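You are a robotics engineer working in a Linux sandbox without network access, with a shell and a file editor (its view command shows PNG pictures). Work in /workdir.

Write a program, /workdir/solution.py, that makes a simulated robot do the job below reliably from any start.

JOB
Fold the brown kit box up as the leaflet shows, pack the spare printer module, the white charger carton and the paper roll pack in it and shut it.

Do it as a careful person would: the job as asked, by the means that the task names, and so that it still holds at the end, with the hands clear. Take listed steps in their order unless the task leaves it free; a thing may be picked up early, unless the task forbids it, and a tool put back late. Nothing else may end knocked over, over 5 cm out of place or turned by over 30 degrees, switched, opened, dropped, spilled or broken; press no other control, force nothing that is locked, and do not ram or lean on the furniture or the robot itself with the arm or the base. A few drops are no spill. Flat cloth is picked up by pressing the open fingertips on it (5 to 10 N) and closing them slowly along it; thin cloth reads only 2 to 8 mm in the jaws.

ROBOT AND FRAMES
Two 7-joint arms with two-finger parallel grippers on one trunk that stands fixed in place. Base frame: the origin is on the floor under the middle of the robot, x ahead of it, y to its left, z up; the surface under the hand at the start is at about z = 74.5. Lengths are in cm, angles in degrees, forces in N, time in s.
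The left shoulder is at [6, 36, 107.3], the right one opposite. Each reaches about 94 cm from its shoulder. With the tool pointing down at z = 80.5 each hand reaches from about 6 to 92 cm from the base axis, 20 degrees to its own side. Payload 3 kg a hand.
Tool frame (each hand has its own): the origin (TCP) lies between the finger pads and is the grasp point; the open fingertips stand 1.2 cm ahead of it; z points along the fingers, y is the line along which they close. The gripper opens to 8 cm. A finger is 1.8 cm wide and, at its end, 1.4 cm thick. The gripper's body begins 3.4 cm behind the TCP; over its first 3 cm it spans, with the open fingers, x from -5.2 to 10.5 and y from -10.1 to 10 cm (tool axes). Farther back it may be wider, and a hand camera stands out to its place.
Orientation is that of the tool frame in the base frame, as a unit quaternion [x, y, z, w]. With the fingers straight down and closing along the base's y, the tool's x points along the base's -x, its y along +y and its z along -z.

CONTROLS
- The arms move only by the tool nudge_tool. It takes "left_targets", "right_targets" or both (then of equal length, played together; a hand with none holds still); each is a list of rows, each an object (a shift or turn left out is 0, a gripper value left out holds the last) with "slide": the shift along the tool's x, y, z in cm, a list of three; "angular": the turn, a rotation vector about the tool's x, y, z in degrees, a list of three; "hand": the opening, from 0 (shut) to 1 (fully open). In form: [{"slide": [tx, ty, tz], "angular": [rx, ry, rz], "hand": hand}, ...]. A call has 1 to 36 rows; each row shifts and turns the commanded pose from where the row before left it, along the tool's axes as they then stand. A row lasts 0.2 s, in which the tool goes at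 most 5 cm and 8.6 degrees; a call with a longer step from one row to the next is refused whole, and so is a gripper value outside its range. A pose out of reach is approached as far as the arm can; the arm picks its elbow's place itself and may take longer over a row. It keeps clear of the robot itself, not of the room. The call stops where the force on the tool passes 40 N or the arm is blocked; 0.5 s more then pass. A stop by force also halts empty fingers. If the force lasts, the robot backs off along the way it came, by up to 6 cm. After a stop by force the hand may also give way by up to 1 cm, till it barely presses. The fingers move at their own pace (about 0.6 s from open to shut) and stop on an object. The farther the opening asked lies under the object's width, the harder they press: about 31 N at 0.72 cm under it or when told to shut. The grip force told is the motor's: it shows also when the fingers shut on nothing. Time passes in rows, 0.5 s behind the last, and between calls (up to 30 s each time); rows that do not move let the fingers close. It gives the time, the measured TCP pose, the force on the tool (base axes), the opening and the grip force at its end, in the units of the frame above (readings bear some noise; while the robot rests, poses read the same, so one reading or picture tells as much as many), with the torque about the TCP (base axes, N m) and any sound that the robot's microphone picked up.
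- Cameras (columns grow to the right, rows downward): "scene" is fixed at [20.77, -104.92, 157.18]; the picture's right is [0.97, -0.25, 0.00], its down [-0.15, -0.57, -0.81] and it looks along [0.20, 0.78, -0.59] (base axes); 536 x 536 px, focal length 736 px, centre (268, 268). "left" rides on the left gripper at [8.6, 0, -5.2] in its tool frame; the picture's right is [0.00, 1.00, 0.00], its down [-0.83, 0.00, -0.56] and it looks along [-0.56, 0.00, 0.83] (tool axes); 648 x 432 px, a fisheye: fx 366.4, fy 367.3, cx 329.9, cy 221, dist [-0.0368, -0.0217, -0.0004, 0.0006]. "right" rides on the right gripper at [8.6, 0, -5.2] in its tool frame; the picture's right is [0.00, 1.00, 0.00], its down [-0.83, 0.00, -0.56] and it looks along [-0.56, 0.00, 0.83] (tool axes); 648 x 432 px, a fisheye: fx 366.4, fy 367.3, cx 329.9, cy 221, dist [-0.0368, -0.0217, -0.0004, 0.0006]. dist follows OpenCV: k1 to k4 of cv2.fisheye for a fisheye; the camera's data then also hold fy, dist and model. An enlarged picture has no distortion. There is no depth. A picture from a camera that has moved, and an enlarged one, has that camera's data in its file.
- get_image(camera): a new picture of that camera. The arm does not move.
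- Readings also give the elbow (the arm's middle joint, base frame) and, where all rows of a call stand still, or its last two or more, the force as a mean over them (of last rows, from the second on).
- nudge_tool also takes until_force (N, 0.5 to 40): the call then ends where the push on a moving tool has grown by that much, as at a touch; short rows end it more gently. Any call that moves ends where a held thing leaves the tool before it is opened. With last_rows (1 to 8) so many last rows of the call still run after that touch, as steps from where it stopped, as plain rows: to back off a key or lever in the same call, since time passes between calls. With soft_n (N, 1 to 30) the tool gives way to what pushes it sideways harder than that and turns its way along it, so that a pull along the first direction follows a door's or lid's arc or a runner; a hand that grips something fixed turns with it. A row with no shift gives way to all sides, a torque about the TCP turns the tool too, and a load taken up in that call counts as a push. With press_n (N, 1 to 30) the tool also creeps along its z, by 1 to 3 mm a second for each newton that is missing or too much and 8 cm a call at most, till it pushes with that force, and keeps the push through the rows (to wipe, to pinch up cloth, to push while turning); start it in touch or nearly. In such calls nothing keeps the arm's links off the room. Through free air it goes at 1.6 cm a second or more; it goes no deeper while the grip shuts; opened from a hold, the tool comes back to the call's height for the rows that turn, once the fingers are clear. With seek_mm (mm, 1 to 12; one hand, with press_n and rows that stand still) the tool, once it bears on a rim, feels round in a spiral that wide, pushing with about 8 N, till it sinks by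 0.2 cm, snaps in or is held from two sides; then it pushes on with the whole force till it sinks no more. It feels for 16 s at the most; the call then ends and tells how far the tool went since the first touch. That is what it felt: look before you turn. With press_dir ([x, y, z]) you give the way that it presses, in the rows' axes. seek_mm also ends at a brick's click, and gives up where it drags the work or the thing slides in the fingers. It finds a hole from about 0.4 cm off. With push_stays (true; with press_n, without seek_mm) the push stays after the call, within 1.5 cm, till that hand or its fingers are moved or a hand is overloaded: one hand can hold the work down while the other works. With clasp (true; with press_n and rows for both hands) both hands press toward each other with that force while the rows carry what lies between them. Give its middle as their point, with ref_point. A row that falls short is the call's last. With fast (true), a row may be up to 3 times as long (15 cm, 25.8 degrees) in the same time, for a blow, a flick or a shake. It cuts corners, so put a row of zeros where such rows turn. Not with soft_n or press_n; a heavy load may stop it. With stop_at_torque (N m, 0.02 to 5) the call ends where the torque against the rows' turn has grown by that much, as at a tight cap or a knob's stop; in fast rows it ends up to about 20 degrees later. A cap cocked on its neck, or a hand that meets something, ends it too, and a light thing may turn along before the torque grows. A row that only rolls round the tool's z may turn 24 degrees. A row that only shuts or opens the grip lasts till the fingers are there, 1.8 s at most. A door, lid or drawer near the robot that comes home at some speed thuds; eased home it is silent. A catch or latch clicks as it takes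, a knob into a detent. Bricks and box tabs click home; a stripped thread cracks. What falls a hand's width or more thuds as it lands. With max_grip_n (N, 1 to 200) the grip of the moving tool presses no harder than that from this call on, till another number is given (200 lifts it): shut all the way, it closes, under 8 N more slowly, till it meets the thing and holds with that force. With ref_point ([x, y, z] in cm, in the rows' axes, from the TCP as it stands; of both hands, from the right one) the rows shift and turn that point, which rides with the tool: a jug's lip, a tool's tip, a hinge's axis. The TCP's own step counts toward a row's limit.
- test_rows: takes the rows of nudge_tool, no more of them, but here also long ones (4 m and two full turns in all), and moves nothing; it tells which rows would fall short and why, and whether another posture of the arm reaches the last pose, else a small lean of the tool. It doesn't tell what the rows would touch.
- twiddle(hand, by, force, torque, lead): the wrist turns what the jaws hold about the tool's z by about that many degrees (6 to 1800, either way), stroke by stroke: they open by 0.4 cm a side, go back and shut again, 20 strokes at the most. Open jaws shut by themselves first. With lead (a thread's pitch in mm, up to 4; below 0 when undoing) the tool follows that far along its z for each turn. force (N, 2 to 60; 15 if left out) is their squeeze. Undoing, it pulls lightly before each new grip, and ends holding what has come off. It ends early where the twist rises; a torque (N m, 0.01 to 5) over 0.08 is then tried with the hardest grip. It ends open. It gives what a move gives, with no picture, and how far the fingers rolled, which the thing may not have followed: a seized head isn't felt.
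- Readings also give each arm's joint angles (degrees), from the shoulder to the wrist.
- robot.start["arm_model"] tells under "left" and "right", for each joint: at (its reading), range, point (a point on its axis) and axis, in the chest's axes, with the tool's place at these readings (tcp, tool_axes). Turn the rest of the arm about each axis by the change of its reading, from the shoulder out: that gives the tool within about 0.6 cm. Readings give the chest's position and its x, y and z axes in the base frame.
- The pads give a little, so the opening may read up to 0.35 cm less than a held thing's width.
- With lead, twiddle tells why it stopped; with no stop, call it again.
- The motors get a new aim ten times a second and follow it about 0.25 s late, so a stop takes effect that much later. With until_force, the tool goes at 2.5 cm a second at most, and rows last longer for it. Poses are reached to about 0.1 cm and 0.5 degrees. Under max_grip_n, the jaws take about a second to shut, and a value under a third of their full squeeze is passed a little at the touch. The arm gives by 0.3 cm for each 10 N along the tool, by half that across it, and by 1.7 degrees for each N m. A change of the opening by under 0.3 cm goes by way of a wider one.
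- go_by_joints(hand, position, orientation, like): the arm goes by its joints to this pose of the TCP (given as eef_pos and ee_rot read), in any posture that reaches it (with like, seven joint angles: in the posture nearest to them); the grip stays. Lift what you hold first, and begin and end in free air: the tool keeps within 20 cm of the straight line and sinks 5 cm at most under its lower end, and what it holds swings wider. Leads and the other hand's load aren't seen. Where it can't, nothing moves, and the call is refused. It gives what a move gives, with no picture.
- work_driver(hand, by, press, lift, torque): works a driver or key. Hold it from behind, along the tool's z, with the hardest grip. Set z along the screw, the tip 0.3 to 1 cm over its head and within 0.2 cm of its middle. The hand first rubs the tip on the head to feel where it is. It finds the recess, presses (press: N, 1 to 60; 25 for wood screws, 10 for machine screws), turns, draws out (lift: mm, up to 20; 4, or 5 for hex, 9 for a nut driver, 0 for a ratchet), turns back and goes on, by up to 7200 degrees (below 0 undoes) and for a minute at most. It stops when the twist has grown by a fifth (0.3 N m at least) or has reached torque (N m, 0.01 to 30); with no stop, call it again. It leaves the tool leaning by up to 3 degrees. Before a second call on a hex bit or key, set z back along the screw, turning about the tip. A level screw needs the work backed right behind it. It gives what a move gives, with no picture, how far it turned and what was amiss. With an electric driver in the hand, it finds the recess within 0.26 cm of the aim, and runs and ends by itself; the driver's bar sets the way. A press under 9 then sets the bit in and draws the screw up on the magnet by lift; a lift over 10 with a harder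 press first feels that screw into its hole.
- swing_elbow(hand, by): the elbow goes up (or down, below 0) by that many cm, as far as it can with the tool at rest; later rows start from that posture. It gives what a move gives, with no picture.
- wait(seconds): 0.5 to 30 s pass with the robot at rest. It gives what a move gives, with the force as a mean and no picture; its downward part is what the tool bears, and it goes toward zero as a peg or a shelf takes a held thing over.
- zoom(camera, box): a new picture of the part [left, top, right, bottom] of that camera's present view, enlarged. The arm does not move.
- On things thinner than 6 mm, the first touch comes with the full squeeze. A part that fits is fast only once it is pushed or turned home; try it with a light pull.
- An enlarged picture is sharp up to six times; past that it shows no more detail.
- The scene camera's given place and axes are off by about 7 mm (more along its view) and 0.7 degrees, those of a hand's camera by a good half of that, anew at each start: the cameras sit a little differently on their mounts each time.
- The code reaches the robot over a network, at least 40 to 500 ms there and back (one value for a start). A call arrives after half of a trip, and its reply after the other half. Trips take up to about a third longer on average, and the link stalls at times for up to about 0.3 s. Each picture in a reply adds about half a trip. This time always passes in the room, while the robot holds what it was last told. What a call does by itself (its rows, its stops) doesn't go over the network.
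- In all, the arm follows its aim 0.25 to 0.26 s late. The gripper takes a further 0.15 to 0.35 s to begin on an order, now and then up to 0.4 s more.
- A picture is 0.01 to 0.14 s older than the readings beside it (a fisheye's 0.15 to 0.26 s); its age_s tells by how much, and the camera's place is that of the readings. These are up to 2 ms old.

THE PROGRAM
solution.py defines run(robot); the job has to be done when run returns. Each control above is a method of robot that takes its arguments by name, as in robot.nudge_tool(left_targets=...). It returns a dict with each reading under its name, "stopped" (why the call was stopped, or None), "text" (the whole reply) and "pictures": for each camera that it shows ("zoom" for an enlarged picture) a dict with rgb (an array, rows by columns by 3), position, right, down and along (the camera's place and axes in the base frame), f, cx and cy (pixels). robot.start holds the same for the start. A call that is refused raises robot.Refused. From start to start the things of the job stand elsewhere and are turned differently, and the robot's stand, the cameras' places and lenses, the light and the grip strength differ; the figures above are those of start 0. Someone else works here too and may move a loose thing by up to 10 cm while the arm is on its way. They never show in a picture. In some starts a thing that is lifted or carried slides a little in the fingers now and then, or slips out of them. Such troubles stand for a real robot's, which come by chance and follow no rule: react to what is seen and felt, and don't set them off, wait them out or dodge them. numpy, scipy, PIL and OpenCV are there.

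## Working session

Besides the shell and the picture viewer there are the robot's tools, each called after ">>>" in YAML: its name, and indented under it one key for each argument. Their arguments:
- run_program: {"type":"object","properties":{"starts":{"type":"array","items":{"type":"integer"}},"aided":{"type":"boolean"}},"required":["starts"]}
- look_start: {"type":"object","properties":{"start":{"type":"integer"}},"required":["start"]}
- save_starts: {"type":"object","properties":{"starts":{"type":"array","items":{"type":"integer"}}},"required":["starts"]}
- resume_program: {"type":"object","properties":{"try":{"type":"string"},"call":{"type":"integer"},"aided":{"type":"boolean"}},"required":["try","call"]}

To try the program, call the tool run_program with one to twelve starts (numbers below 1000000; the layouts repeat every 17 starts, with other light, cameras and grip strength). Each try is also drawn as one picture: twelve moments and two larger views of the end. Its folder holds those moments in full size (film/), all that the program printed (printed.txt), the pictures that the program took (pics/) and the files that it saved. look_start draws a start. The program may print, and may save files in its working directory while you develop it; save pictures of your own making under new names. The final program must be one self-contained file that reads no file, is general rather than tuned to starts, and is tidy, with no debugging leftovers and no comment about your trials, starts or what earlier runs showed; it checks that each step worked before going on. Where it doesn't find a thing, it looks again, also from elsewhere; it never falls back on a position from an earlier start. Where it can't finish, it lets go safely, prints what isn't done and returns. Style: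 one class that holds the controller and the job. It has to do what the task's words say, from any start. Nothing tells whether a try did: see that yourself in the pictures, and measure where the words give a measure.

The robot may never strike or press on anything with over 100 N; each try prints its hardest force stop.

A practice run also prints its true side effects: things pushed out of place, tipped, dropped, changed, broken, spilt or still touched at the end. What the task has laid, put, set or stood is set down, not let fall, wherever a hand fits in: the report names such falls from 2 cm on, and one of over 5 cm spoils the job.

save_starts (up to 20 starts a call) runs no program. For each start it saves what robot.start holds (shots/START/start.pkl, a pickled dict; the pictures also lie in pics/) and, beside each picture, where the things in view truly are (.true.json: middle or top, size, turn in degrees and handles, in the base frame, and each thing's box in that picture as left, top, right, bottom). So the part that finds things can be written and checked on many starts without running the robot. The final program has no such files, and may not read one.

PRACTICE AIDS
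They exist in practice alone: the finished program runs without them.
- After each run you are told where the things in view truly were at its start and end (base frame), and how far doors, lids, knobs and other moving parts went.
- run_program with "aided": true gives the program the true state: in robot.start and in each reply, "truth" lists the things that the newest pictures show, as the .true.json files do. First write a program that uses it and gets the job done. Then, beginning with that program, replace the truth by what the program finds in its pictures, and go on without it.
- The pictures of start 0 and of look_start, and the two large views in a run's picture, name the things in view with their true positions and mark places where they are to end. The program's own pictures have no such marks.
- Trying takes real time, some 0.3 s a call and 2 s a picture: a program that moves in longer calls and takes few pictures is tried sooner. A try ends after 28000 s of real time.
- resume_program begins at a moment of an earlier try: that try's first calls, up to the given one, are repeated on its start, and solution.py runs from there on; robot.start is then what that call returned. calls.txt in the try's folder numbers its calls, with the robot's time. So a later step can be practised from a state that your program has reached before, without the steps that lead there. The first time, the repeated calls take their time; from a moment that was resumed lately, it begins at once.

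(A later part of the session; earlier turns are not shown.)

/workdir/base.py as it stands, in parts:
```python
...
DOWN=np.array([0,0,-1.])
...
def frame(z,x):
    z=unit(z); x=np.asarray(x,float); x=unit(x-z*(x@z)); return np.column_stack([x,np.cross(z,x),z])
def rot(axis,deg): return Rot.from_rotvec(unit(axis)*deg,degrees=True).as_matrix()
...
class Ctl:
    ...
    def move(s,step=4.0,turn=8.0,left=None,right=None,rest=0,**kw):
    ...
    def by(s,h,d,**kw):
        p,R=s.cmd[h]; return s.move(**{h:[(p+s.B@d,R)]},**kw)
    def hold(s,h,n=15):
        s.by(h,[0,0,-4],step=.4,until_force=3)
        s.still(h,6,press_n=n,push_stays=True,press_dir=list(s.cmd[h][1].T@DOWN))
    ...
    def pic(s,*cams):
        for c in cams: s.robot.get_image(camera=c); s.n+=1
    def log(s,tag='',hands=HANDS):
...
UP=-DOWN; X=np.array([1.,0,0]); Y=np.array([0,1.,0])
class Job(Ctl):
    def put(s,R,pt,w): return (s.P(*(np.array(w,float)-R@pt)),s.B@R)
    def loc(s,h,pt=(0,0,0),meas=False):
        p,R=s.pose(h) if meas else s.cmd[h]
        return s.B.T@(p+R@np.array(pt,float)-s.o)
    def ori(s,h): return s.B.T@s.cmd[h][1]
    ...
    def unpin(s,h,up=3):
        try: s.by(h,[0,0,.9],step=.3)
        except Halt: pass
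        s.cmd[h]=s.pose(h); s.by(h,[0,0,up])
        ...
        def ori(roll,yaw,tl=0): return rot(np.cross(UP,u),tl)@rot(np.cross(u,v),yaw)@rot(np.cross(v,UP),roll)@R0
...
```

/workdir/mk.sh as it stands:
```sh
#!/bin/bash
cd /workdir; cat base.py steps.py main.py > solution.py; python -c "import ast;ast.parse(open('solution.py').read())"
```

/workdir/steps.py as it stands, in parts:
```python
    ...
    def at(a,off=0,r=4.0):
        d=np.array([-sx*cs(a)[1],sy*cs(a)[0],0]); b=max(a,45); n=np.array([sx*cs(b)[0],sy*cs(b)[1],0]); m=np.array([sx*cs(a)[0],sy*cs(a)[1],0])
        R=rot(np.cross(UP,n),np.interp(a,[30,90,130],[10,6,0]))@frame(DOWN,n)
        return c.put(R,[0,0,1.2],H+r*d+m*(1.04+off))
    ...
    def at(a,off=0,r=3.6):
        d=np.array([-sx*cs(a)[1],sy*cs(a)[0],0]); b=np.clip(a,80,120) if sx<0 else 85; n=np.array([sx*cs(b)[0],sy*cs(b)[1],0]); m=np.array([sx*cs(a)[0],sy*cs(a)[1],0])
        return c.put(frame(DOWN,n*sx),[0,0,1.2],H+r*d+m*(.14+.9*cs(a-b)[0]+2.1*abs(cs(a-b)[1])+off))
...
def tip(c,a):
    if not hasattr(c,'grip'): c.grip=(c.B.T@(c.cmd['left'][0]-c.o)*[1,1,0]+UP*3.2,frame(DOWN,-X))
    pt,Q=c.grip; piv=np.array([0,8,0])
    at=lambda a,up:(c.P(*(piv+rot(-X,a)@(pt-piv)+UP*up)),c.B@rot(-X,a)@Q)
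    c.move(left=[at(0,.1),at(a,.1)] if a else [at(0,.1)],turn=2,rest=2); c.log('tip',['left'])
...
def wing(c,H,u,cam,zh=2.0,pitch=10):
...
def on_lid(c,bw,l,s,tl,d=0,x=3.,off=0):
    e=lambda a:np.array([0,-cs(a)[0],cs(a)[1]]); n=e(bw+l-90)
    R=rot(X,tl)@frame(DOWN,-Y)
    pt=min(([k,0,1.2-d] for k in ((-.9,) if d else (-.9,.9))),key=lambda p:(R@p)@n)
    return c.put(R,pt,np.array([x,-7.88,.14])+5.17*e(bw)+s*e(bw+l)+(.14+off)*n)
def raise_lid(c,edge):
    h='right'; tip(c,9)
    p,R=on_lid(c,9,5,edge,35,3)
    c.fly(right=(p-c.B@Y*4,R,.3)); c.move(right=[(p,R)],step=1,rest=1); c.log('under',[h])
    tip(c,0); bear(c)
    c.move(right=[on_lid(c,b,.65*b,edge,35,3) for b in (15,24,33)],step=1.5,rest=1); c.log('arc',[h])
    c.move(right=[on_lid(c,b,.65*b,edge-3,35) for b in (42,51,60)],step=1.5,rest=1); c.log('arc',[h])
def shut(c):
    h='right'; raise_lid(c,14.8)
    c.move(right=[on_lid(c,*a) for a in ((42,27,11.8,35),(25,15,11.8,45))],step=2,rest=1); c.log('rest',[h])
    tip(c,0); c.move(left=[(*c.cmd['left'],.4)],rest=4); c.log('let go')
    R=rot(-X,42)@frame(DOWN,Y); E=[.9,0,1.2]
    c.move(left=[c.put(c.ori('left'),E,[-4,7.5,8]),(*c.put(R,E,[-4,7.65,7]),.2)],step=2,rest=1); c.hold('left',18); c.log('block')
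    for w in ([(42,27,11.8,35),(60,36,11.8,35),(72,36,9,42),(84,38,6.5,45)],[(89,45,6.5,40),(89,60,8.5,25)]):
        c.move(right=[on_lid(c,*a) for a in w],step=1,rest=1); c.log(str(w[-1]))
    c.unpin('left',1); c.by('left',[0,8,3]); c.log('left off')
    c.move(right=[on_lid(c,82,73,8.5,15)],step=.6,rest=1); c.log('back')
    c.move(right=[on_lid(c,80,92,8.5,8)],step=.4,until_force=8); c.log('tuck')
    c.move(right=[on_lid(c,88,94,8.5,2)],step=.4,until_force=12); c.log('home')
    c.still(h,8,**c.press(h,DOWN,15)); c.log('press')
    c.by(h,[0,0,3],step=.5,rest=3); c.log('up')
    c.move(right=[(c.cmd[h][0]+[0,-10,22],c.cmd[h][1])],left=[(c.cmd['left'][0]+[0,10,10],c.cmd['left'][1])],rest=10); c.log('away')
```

```bash
cd /workdir
python3 - <<'E'
s=open('steps.py').read()
s=s[:s.index('def shut(c)')]
s+='''def shut(c):
    h='right'; raise_lid(c,14.8)
    c.move(right=[on_lid(c,*a) for a in ((42,27,11.8,35),(25,15,11.8,45))],step=2,rest=1); c.log('rest',[h])
    tip(c,0); c.move(left=[(*c.cmd['left'],.4)],rest=4)
    R=rot(-X,42)@frame(DOWN,Y); E=[.9,0,1.2]
    c.move(left=[c.put(c.ori('left'),E,[-4,7.5,8]),(*c.put(R,E,[-4,7.65,7]),.2)],step=2,rest=1); c.hold('left',18); c.log('block')
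    for w in ([(42,27,11.8,35),(60,36,11.8,35),(72,36,9,42),(84,38,6.5,45)],):
        c.move(right=[on_lid(c,*a) for a in w],step=1,rest=1); c.log(str(w[-1]))
    shut2(c)
def shut2(c):
    h='right'; R=rot(-X,42)@frame(DOWN,Y); at=lambda y,z:c.put(R,[-.9,0,1.2],[-2,y,z])
    c.move(right=[on_lid(c,89,45,6,40)],step=1,rest=1); c.log('45')
    c.unpin('left',.5); c.move(left=[at(12.5,8.5)]); c.log('left off')
    c.move(right=[on_lid(c,89,60,6,25),on_lid(c,89,69,6,15)],step=.6,rest=1); c.log('low')
    for y in (8,7,5.8):
        c.move(left=[at(y,8.5)],step=.6,rest=1); c.log(f'fold {y}')
    c.move(left=[at(6.1,6.7)],right=[on_lid(c,89,78,6,12)],step=.3,rest=1); c.log('tuck')
    c.move(left=[at(9,7.5),at(11,11)],step=1,rest=1); c.log('out')
    c.move(left=[c.put(R,[.9,0,1.2],[-2,5,10])]); c.by('left',[0,0,-5.5],step=.4,until_force=15); c.log('home')
    c.by('right',[0,0,3],step=.5); c.by('left',[0,0,3],step=.5,rest=3); c.log('up')
    c.move(right=[(c.cmd[h][0]+[0,-10,22],c.cmd[h][1])],left=[(c.cmd['left'][0]+[0,10,10],c.cmd['left'][1])],rest=10); c.log('away')
    c.r=c.robot.wait(seconds=20); c.log('wait')
'''
open('steps.py','w').write(s)
E
cat > main.py <<'E'
def main(c):
    c.quiet=("ear","side","front","inner","top")
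    c.grip=(c.loc('left')*[1,1,0]+UP*3.05,frame(DOWN,-X))
    c.by('right',[0,0,9])
    wing(c,[-9.2,-22,0],-X,-Y)
    c.quiet+=('wing',)
    shut(c)
    c.pic('scene','right')
E
./mk.sh; sed -n 178,182p runs/047_start0/calls.txt
```

```text
178 415.0 s nudge_tool
179 418.8 s nudge_tool
180 420.7 s nudge_tool
181 423.0 s nudge_tool
182 425.5 s nudge_tool
```

>>> resume_program:
  try: "047_start0"
  call: 180
  aided: true

```text
start 0: the program ran to its end; ended at 512 s after 39 calls; force stops 1, the hardest at 40 N; side effects: kit box lid is still touched; kit box flap is still touched; picture: runs/052_start0/film.png
truly, at the start (base frame, cm): brown kit box middle [42.0, -9.6, 74.6], turned 175.0 degrees; spare printer module middle [67.0, 12.7, 76.1], turned 109.0 degrees; brown kit box inside top [42.0, -9.8, 74.8], turned 175.0 degrees; white charger carton middle [32.3, 21.2, 75.9], turned -143.0 degrees; paper roll pack middle [46.4, 25.8, 76.0], turned 125.0 degrees; leaflet middle [75.0, -16.0, 87.8], turned -83.0 degrees; brown kit box left back ear middle [53.3, -21.1, 74.6], turned to 0.0 degrees (shut 90.0, open 0.0); brown kit box left side middle [54.2, -10.7, 74.6], turned to 0.0 degrees (shut 90.0, open 0.0); brown kit box left lid wing middle [51.4, -31.3, 74.6], turned to 0.0 degrees (shut 90.0, open 0.0); brown kit box back wall middle [41.1, -20.1, 74.6], turned to -0.0 degrees (shut 90.0, open 0.0); brown kit box left front ear middle [55.1, -0.2, 74.6], turned to -0.0 degrees (shut 90.0, open 0.0); marker pen middle [81.8, 22.0, 75.4], turned 160.0 degrees; brown kit box lid middle [40.3, -30.0, 74.6], turned to 0.0 degrees (shut 90.0, open 0.0); brown kit box front wall middle [43.0, 0.8, 74.6], turned to -0.0 degrees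 (shut 90.0, open 0.0); brown kit box lid flap middle [39.4, -39.4, 74.6], turned to 0.0 degrees (shut 90.0, open 0.0); brown kit box wall top middle [43.2, 3.7, 74.6], turned to -0.0 degrees (shut 90.0, open 0.0)
truly, at the end (base frame, cm): brown kit box middle [50.3, -0.6, 74.6], turned 177.0 degrees; spare printer module middle [67.0, 12.7, 76.1], turned 109.0 degrees; white charger carton middle [32.3, 21.2, 75.9], turned -143.0 degrees; paper roll pack middle [46.4, 25.8, 76.0], turned 125.0 degrees; brown kit box lid flap middle [50.6, 6.4, 86.5], turned to 26.8 degrees (shut 90.0, open 0.0); brown kit box lid middle [50.2, -2.3, 83.1], turned to 66.6 degrees (shut 90.0, open 0.0); brown kit box wall top middle [50.7, 6.9, 79.7], turned to 94.2 degrees (shut 90.0, open 0.0); brown kit box back wall middle [49.8, -8.7, 77.2], turned to 86.4 degrees (shut 90.0, open 0.0); brown kit box left back ear middle [56.6, -8.6, 77.2], turned to 89.4 degrees (shut 90.0, open 0.0); brown kit box left lid wing middle [59.4, -1.6, 81.5], turned to 92.1 degrees (shut 90.0, open 0.0); brown kit box front wall middle [50.7, 7.3, 77.2], turned to 89.5 degrees (shut 90.0, open 0.0); brown kit box inner wall middle [50.6, 6.6, 77.2], turned to 85.0 degrees (shut 90.0, open 0.0); brown kit box left side middle [59.9, -1.2, 77.2], turned to 89.9 degrees (shut 90.0, open 0.0); brown kit box right back ear middle [43.1, -7.9, 77.2], turned to 89.4 degrees (shut 90.0, open 0.0); brown kit box right lid wing middle [41.1, -0.6, 81.5], turned to 91.9 degrees (shut 90.0, open 0.0); brown kit box right side middle [40.6, -0.1, 77.2], turned to 90.4 degrees (shut 90.0, open 0.0)
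truly, parts that move: brown kit box left back ear turns from 90 (shut) to 0 (open) degrees: 0 at the start, 0 to 90.6 on the way, 89.4 at the end; brown kit box left side turns from 90 (shut) to 0 (open) degrees: 0 at the start, 0 to 90 on the way, 89.9 at the end; brown kit box left lid wing turns from 90 (shut) to 0 (open) degrees: 0 at the start, 0 to 160.9 on the way, 92.1 at the end; brown kit box back wall turns from 90 (shut) to 0 (open) degrees: -0 at the start, -7.1 to 90.5 on the way, 86.4 at the end; brown kit box left front ear turns from 90 (shut) to 0 (open) degrees: -0 at the start, -0 to 89.9 on the way, 89.6 at the end; brown kit box lid turns from 90 (shut) to 0 (open) degrees: 0 at the start, 0 to 67.7 on the way, 66.6 at the end; brown kit box front wall turns from 90 (shut) to 0 (open) degrees: -0 at the start, -0 to 90.4 on the way, 89.5 at the end; brown kit box lid flap turns from 90 (shut) to 0 (open) degrees: 0 at the start, 0 to 121.8 on the way, 26.8 at the end
-21.94  13.48] F[ 0.3  0.2 -0.1] box[0.3 0.1 0.2] 177 t0 l=5 lf=62 rlw=92 
#14 459 tip l[-5.03  8.09  2.93] F[-2.1 -0.9  6.6] box[0.1 0.2 1.3] 176 t8 l=6 lf=62 
#17 465 under r[  3.34 -27.43   2.57] F[-0.6 -3.3  1.8] box[0.1 0.2 1.2] 176 t8 l=12 lf=103 
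#18 467 tip l[-4.98  7.77  2.91] F[-0.2  3.5  6.6] box[0.1 0.2 0.1] 176 t0 l=16 lf=81 
#19 469 bear l[-4.98  7.75  2.9 ] F[-5.2  6.3 21.1] box[0.1 0.2 0.1] 176 t0 l=16 lf=81 
#20 472 arc r[  2.9  -20.67  13.08] F[-0.2 -0.1  0.6] box[0.2 0.2 0.2] 176 t0 bw=31 l=23 lf=62 
#21 475 arc r[  3.04 -10.36  17.06] F[-0.3 -1.2 -0.3] box[0.2 0.2 0.2] 176 t0 bw=62 l=34 lf=62 
#22 478 rest r[  2.92 -23.26  10.45] F[ 0.2 -1.2  0.4] box[0.2 0.1 0.2] 176 t0 bw=26 l=15 lf=62 
#23 479 tip l[-4.98  7.68  2.92] F[ 0.1 -0.   1. ] box[0.1 0.2 0.2] 176 t0 bw=27 l=14 lf=62 
#27 489 block l[-4.08  7.76  6.89] F[-4.  -0.9 15.3] r[  2.93 -23.2   10.38] F[ 0.  -0.4  0.2] box[0.1 0.2 0.2] 176 t0 bw=27 l=14 lf=62 
#28 494 (84, 38, 6.5, 45) l[-4.03  7.76  6.84] F[-1.9 -1.5 15.7] r[ 2.77 -6.51 11.39] F[-0.4 -0.7  2.4] box[0.2 0.2 0.1] 176 t0 bw=84 l=37 lf=62 
#29 495 45 l[-4.03  7.78  6.84] F[-1.9 -1.8 17. ] r[ 2.83 -5.38 10.41] F[-1.4 -1.6  1. ] box[0.2 0.2 0.2] 176 t0 bw=90 l=39 lf=62 
#32 499 left off l[-2.12 13.9   8.67] F[-0.4 -0.  -0.5] r[ 2.85 -5.39 10.39] F[ 0.1 -0.7  0.2] box[0.2 0.4 0.2] 176 t0 bw=90 l=37 lf=62 
#33 501 low l[-2.11 13.94  8.64] F[ 0.4  0.2 -0.4] r[ 2.91 -3.74  8.95] F[-0.7 -0.   1.7] box[0.1 0.8 0.1] 177 t0 bw=90 l=60 lf=62 
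#34 503 fold 8 l[-1.85  9.43  8.68] F[-0.1 -0.  -0.4] r[ 2.91 -3.75  8.92] F[-0.1 -0.9  2. ] box[0.1 0.8 0.1] 177 t0 bw=90 l=60 lf=62 
#35 504 fold 7 l[-1.92  8.52  8.82] F[ 1.6  2.7 -1.5] r[ 2.92 -3.88  9.11] F[-2.3 -4.8  7.4] box[0.1 0.8 0.1] 177 t0 bw=90 l=57 lf=72 
#36 506 fold 5.8 l[-1.9   7.38  8.6 ] F[-0.2  3.9 -2. ] r[ 2.93 -4.    9.31] F[-3.6 -8.7 12.3] ERR0.8,0 box[0.1 0.9 0.1] 177 t0 bw=90 l=54 lf=90 
#37 508 tuck l[-1.91  7.76  6.86] F[ 0.6  6.3 -6.5] r[ 2.99 -3.47  8.9 ] F[ -5.4 -10.8  22.1] ERR1.1,0 box[0.2 1.  0.1] 177 t0 bw=90 l=60 lf=93 
#38 511 out l[-1.89 12.44 11.23] F[-0.   1.5 -0.7] r[ 2.92 -3.3   8.28] F[ 0.5 -1.2  6.4] box[0.2 1.  0.1] 177 t0 bw=90 l=68 lf=16 
STOP stopped in row 2 (right hand): the force on the tool passed its limit at 40 N (the readings are from after the stop); the commanded pose is now the measured one
#39 512  l[-1.81 11.02 11.39] F[ 0.4  0.  -1.1] r[ 3.02 -3.87  8.67] F[-2.3  0.5  4.4] ERR1.1,0 box[0.2 1.  0.1] 177 t0 bw=87 l=66 lf=26 stop
HALT
```

```bash
cd /workdir && ls && cat base.py
```

```text
base.py
exp_ears.py
exp_sides.py
kin.py
last.sh
main.py
maps.py
mk.sh
ortho.py
pics
runs
shots
solution.py
start0
steps.py
import numpy as np, json, cv2
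from scipy.spatial.transform import Rotation as Rot
np.set_printoptions(suppress=True,linewidth=200)
DOWN=np.array([0,0,-1.])
def unit(v):
    v=np.asarray(v,float); return v/np.linalg.norm(v)
def frame(z,x):
    z=unit(z); x=np.asarray(x,float); x=unit(x-z*(x@z)); return np.column_stack([x,np.cross(z,x),z])
def rot(axis,deg): return Rot.from_rotvec(unit(axis)*deg,degrees=True).as_matrix()
def cs(a): return np.cos(np.radians(a)),np.sin(np.radians(a))
HANDS=('left','right')
class Halt(Exception): pass
class Ctl:
    quiet=()
    def __init__(s,robot):
        s.robot=robot; s.r=robot.start; s.cmd={}; [s.sync(h) for h in HANDS]; s.find(); s.n=0
    def pose(s,h):
        return np.array(s.r[h+'_eef_pos'],float), Rot.from_quat(s.r[h+'_ee_rot']).as_matrix()
    def sync(s,h):
        p,R=s.pose(h); f=R.T@s.force(h); s.cmd[h]=(p-R@(f*[.015,.015,.03]),R)
    def force(s,h): return np.array(s.r.get(h+'_mean force',s.r[h+'_force']),float)
    def rows(s,p,R,way,step=4.0,turn=8.0):
        out=[]
        for w in way:
            q,Q=np.array(w[0],float),w[1]
            rv=Rot.from_matrix(R.T@Q).as_rotvec(degrees=True)
            n=max(1,int(np.ceil(max(np.linalg.norm(q-p)/step,np.linalg.norm(rv)/turn))))
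            for i in range(n):
                row={'slide':list(R.T@(q-p)/(n-i)),'angular':list(rv/n)}
                if len(w)>2 and w[2] is not None: row['hand']=w[2]
                p=p+(q-p)/(n-i); R=R@Rot.from_rotvec(rv/n,degrees=True).as_matrix()
                out.append((row,p,R))
        return out
    def move(s,step=4.0,turn=8.0,left=None,right=None,rest=0,**kw):
        rows={h:s.rows(*s.cmd[h],w,step,turn) for h,w in (('left',left),('right',right)) if w}
        n=max(len(v) for v in rows.values())+rest
        for v in rows.values(): v+=[({},*v[-1][1:])]*(n-len(v))
        for i in range(0,n,36):
            s.r=s.robot.nudge_tool(**{h+'_targets':[x[0] for x in v[i:i+36]] for h,v in rows.items()},**kw); s.n+=1
            s.note()
            for h,v in rows.items():
                p,R=s.pose(h)
                short=f'{h} hand out of reach' in s.r['text']
                if short or s.r['stopped'] and 'until_force' not in kw: s.cmd[h]=(p,R)
                elif s.r['stopped']:
                    pts=[s.cmd[h]]+[x[1:] for x in v[i:i+36]]
                    best=None
                    for (a,A),(b,Bm) in zip(pts,pts[1:]):
                        t=np.clip((p-a)@(b-a)/max((b-a)@(b-a),1e-9),0,1); q=a+t*(b-a)
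                        if best is None or np.linalg.norm(q-p)<best[0]: best=(np.linalg.norm(q-p),q,A@Rot.from_rotvec(t*Rot.from_matrix(A.T@Bm).as_rotvec()).as_matrix())
                    s.cmd[h]=best[1:]
                else: s.cmd[h]=v[min(n,i+36)-1][1:]
                if 'press_n' in kw:
                    q,Q=s.cmd[h]; d=Q@unit(kw.get('press_dir',[0,0,1]))
                    s.cmd[h]=(q+d*((p-q)@d+kw['press_n']*.025),Q)
            if s.r['stopped'] and 'until_force' not in kw: print('STOP',s.r['stopped']); s.log(); raise Halt
            if 'out of reach' in s.r['text'] and max(np.linalg.norm(s.pose(h)[0]-v[min(n,i+36)-1][1]) for h,v in rows.items())>.6: s.log(); raise Halt
            if s.r['stopped']: break
        return s.r
    def note(s):
        t=s.r['text']; open('texts.txt','a').write(f'--- {s.n}\n{t}\n')
        for l in t.split('\n'):
            if 'out of reach' in l or 'sound' in l or 'heard' in l or 'click' in l: print('  !!',s.n,l[:200])
    def still(s,h,n=3,**kw): return s.move(**{h:[s.cmd[h]]},rest=n-1,**kw)
    def by(s,h,d,**kw):
        p,R=s.cmd[h]; return s.move(**{h:[(p+s.B@d,R)]},**kw)
    def hold(s,h,n=15):
        s.by(h,[0,0,-4],step=.4,until_force=3)
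        s.still(h,6,press_n=n,push_stays=True,press_dir=list(s.cmd[h][1].T@DOWN))
    def cam_pose(s,pos,at,down):
        along=unit(np.array(at)-pos); d=np.array(down,float); d=unit(d-along*(d@along))
        C=np.column_stack([np.cross(d,along),d,along])
        T=np.column_stack([[0,1,0],[-.8272,0,-.562],[-.562,0,.8272]])
        R=Rot.from_matrix(C@T.T).as_matrix()
        return np.array(pos)-R@[8.6,0,-5.2],R
    def find(s):
        t=[t for t in s.r['truth'] if t['name']=='brown kit box'][0]
        a=np.radians(t['yaw']-180); s.B=Rot.from_euler('z',a).as_matrix(); s.o=np.array([*t['centre'][:2],74.5])
    def P(s,x,y,z): return s.o+s.B@[x,y,z]
    def F(s,z,x): return s.B@frame(z,x)
    def pic(s,*cams):
        for c in cams: s.robot.get_image(camera=c); s.n+=1
    def log(s,tag='',hands=HANDS):
        r=s.r; o=[f"#{s.n} {r['time']:.0f}",tag]
        for h in hands:
            p,R=s.pose(h); o.append(f"{h[0]}{np.round(s.B.T@(p-s.o),2)} F{np.round(s.B.T@s.force(h),1)}")
            e=np.linalg.norm(p-s.cmd[h][0]); ea=Rot.from_matrix(R.T@s.cmd[h][1]).magnitude()*57.3
            if e>.6 or ea>3: o.append(f'ERR{e:.1f},{ea:.0f}')
        for t in sorted(r.get('truth',[]),key=lambda t:t['name']):
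            if 'now' in t and abs(t['now'])>.5 and not any(k in t['name'] for k in s.quiet): o.append(f"{''.join(w[0] for w in t['name'][14:].split())}={t['now']:.0f}")
            if t['name']=='brown kit box': o.append(f"box{np.round(s.B.T@(t['centre']-s.o),1)} {t['yaw']:.0f} t{t['tilt']}")
        print(*o, 'stop' if r['stopped'] else '')
UP=-DOWN; X=np.array([1.,0,0]); Y=np.array([0,1.,0])
class Job(Ctl):
    def put(s,R,pt,w): return (s.P(*(np.array(w,float)-R@pt)),s.B@R)
    def loc(s,h,pt=(0,0,0),meas=False):
        p,R=s.pose(h) if meas else s.cmd[h]
        return s.B.T@(p+R@np.array(pt,float)-s.o)
    def ori(s,h): return s.B.T@s.cmd[h][1]
    def turn_way(s,h,R):
        """intermediate orientations so that the wrist turns the way its range allows"""
        lo=70 if h=='right' else -45
        az=lambda M:(np.degrees(np.arctan2(M[1,0],M[0,0]))-lo)%360+lo
        a,b=az(s.cmd[h][1]),az(R)
        if abs(a-b)<120: return []
        return [frame(DOWN,[*cs((a+b)/2),0])]
    def fly(s,z=16,**goals):
        way={}
        for h,g in goals.items():
            p,R=s.cmd[h]; top=max(74.5+z,p[2],g[0][2]); a=np.array([*p[:2],max(p[2],74.5+z)]); b=np.array([*g[0][:2],max(g[0][2],74.5+z)])
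            way[h]=[(a,R)]+[((a+b)/2,M) for M in s.turn_way(h,g[1])]+[(b,g[1],*g[2:]),(g[0]+UP*.7,g[1])]
        s.move(**way,rest=1)
        for h in goals: s.cmd[h]=s.pose(h)
        s.move(**{h:[g] for h,g in goals.items()},step=.5)
    def press(s,h,d,n): return dict(press_n=n,press_dir=list(s.cmd[h][1].T@s.B@d))
    def pin(s,h,x,y,R,opening=.6,n=22):
        low=np.array([.9*np.sign(R[:,0]@DOWN),0,1.2]); s.fly(**{h:(*s.put(R,low,[x,y,1.2]),opening)})
        s.hold(h,n)
    def unpin(s,h,up=3):
        try: s.by(h,[0,0,.9],step=.3)
        except Halt: pass
        s.cmd[h]=s.pose(h); s.by(h,[0,0,up])
    def peel(s,h,H,u,L,side=1,gap=2.0,N=5,top=36,tilt=25,lead=0,cam=1):
        H=np.array(H,float); u=np.array(u,float); R0=frame(DOWN,u*cam); v=R0[:,1]*side
        a=1.4+gap/2; A=np.array([-.9*cam,a*side,1.2]); B=np.array([-.9*cam,-a*side,1.2])
        psi=np.degrees(.26/(2*a)); rho=np.degrees(.6/(2*a))
        def ori(roll,yaw,tl=0): return rot(np.cross(UP,u),tl)@rot(np.cross(u,v),yaw)@rot(np.cross(v,UP),roll)@R0
        R=ori(0,psi); W=H+u*(L+.5)+v*a; W[2]=.7
        s.fly(**{h:(*s.put(R,A,W),gap/8)})
        low=lambda:min(s.loc(h,np.array([x,y,1.24]),True)[2] for x in (-.9,.9) for y in (-a,a))
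        s.by(h,[0,0,.32-low()],step=.2,rest=1)
        for i in range(4):
            s.by(h,[0,0,.11-low()],step=.12,rest=1); z0=low()
            s.by(h,-u*1.4,step=.15,until_force=2.5); s.log(f'edge {z0:.2f} {low():.2f}',[h])
            if low()<.19 and s.r['stopped']: break
            s.by(h,u*((W-s.loc(h,A))@u),step=.3)
        s.still(h,2,**s.press(h,-u,N)); s.log('press',[h])
        a0=s.loc(h,A); b0=s.loc(h,B); way=[]
        for roll,yaw,extra in ((.35,1,.01),(.7,1,.03),(1,1,.05),(1,.4,.08),(1,0,.12),(1,-.4,.08),(1,-1,.05)):
            R=ori(roll*rho,yaw*psi); first=min((R@A)@u,(R@B)@u)
            way.append(s.put(R,B,b0+u*((a0-b0)@u-extra*5/L-first+(R@B)@u)))
        s.move(**{h:way},**s.press(h,-u,N)); s.log(f'walk',[h]); print('   B',s.loc(h,B,True).round(2))
        C=B+[0,0,-.5]; c0=s.loc(h,C); t0=np.degrees(.6/L); way=[]
        for t in np.linspace(t0,top,10)[1:]:
            f=(t-t0)/(top-t0); R=ori(rho*max(0,1-1.5*f),-psi*min(1,3-3*f),tilt*f)
            way.append(s.put(R,C,c0+L*(u*(cs(t)[0]-cs(t0)[0])+(UP-lead*u)*(cs(t)[1]-cs(t0)[1]))))
        s.move(**{h:way},rest=1,**s.press(h,-u,N)); s.log('lift',[h])
    def arc(s,h,H,u,r,angles,tilt,hold=0,cam=1):
        H=np.array(H,float); u=np.array(u,float); E=np.array([-.9*cam,0,1.2]); way=[]
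        for i,t in enumerate(angles):
            c,n=cs(t); tl=np.interp(i,[0,max(1,len(angles)-1)],np.broadcast_to(tilt,2)); rr=np.interp(i,[0,max(1,len(angles)-1)],np.broadcast_to(r,2))
            way.append(s.put(rot(np.cross(UP,u),tl)@frame(DOWN,u*cam),E,H+rr*(c*u+n*UP)+.14*(n*u-c*UP)))
        s.move(**{h:way},rest=1+int(hold*5),step=1.5)

def run(robot):
    c=Job(robot)
    try: main(c)
    except Halt: print('HALT')
```

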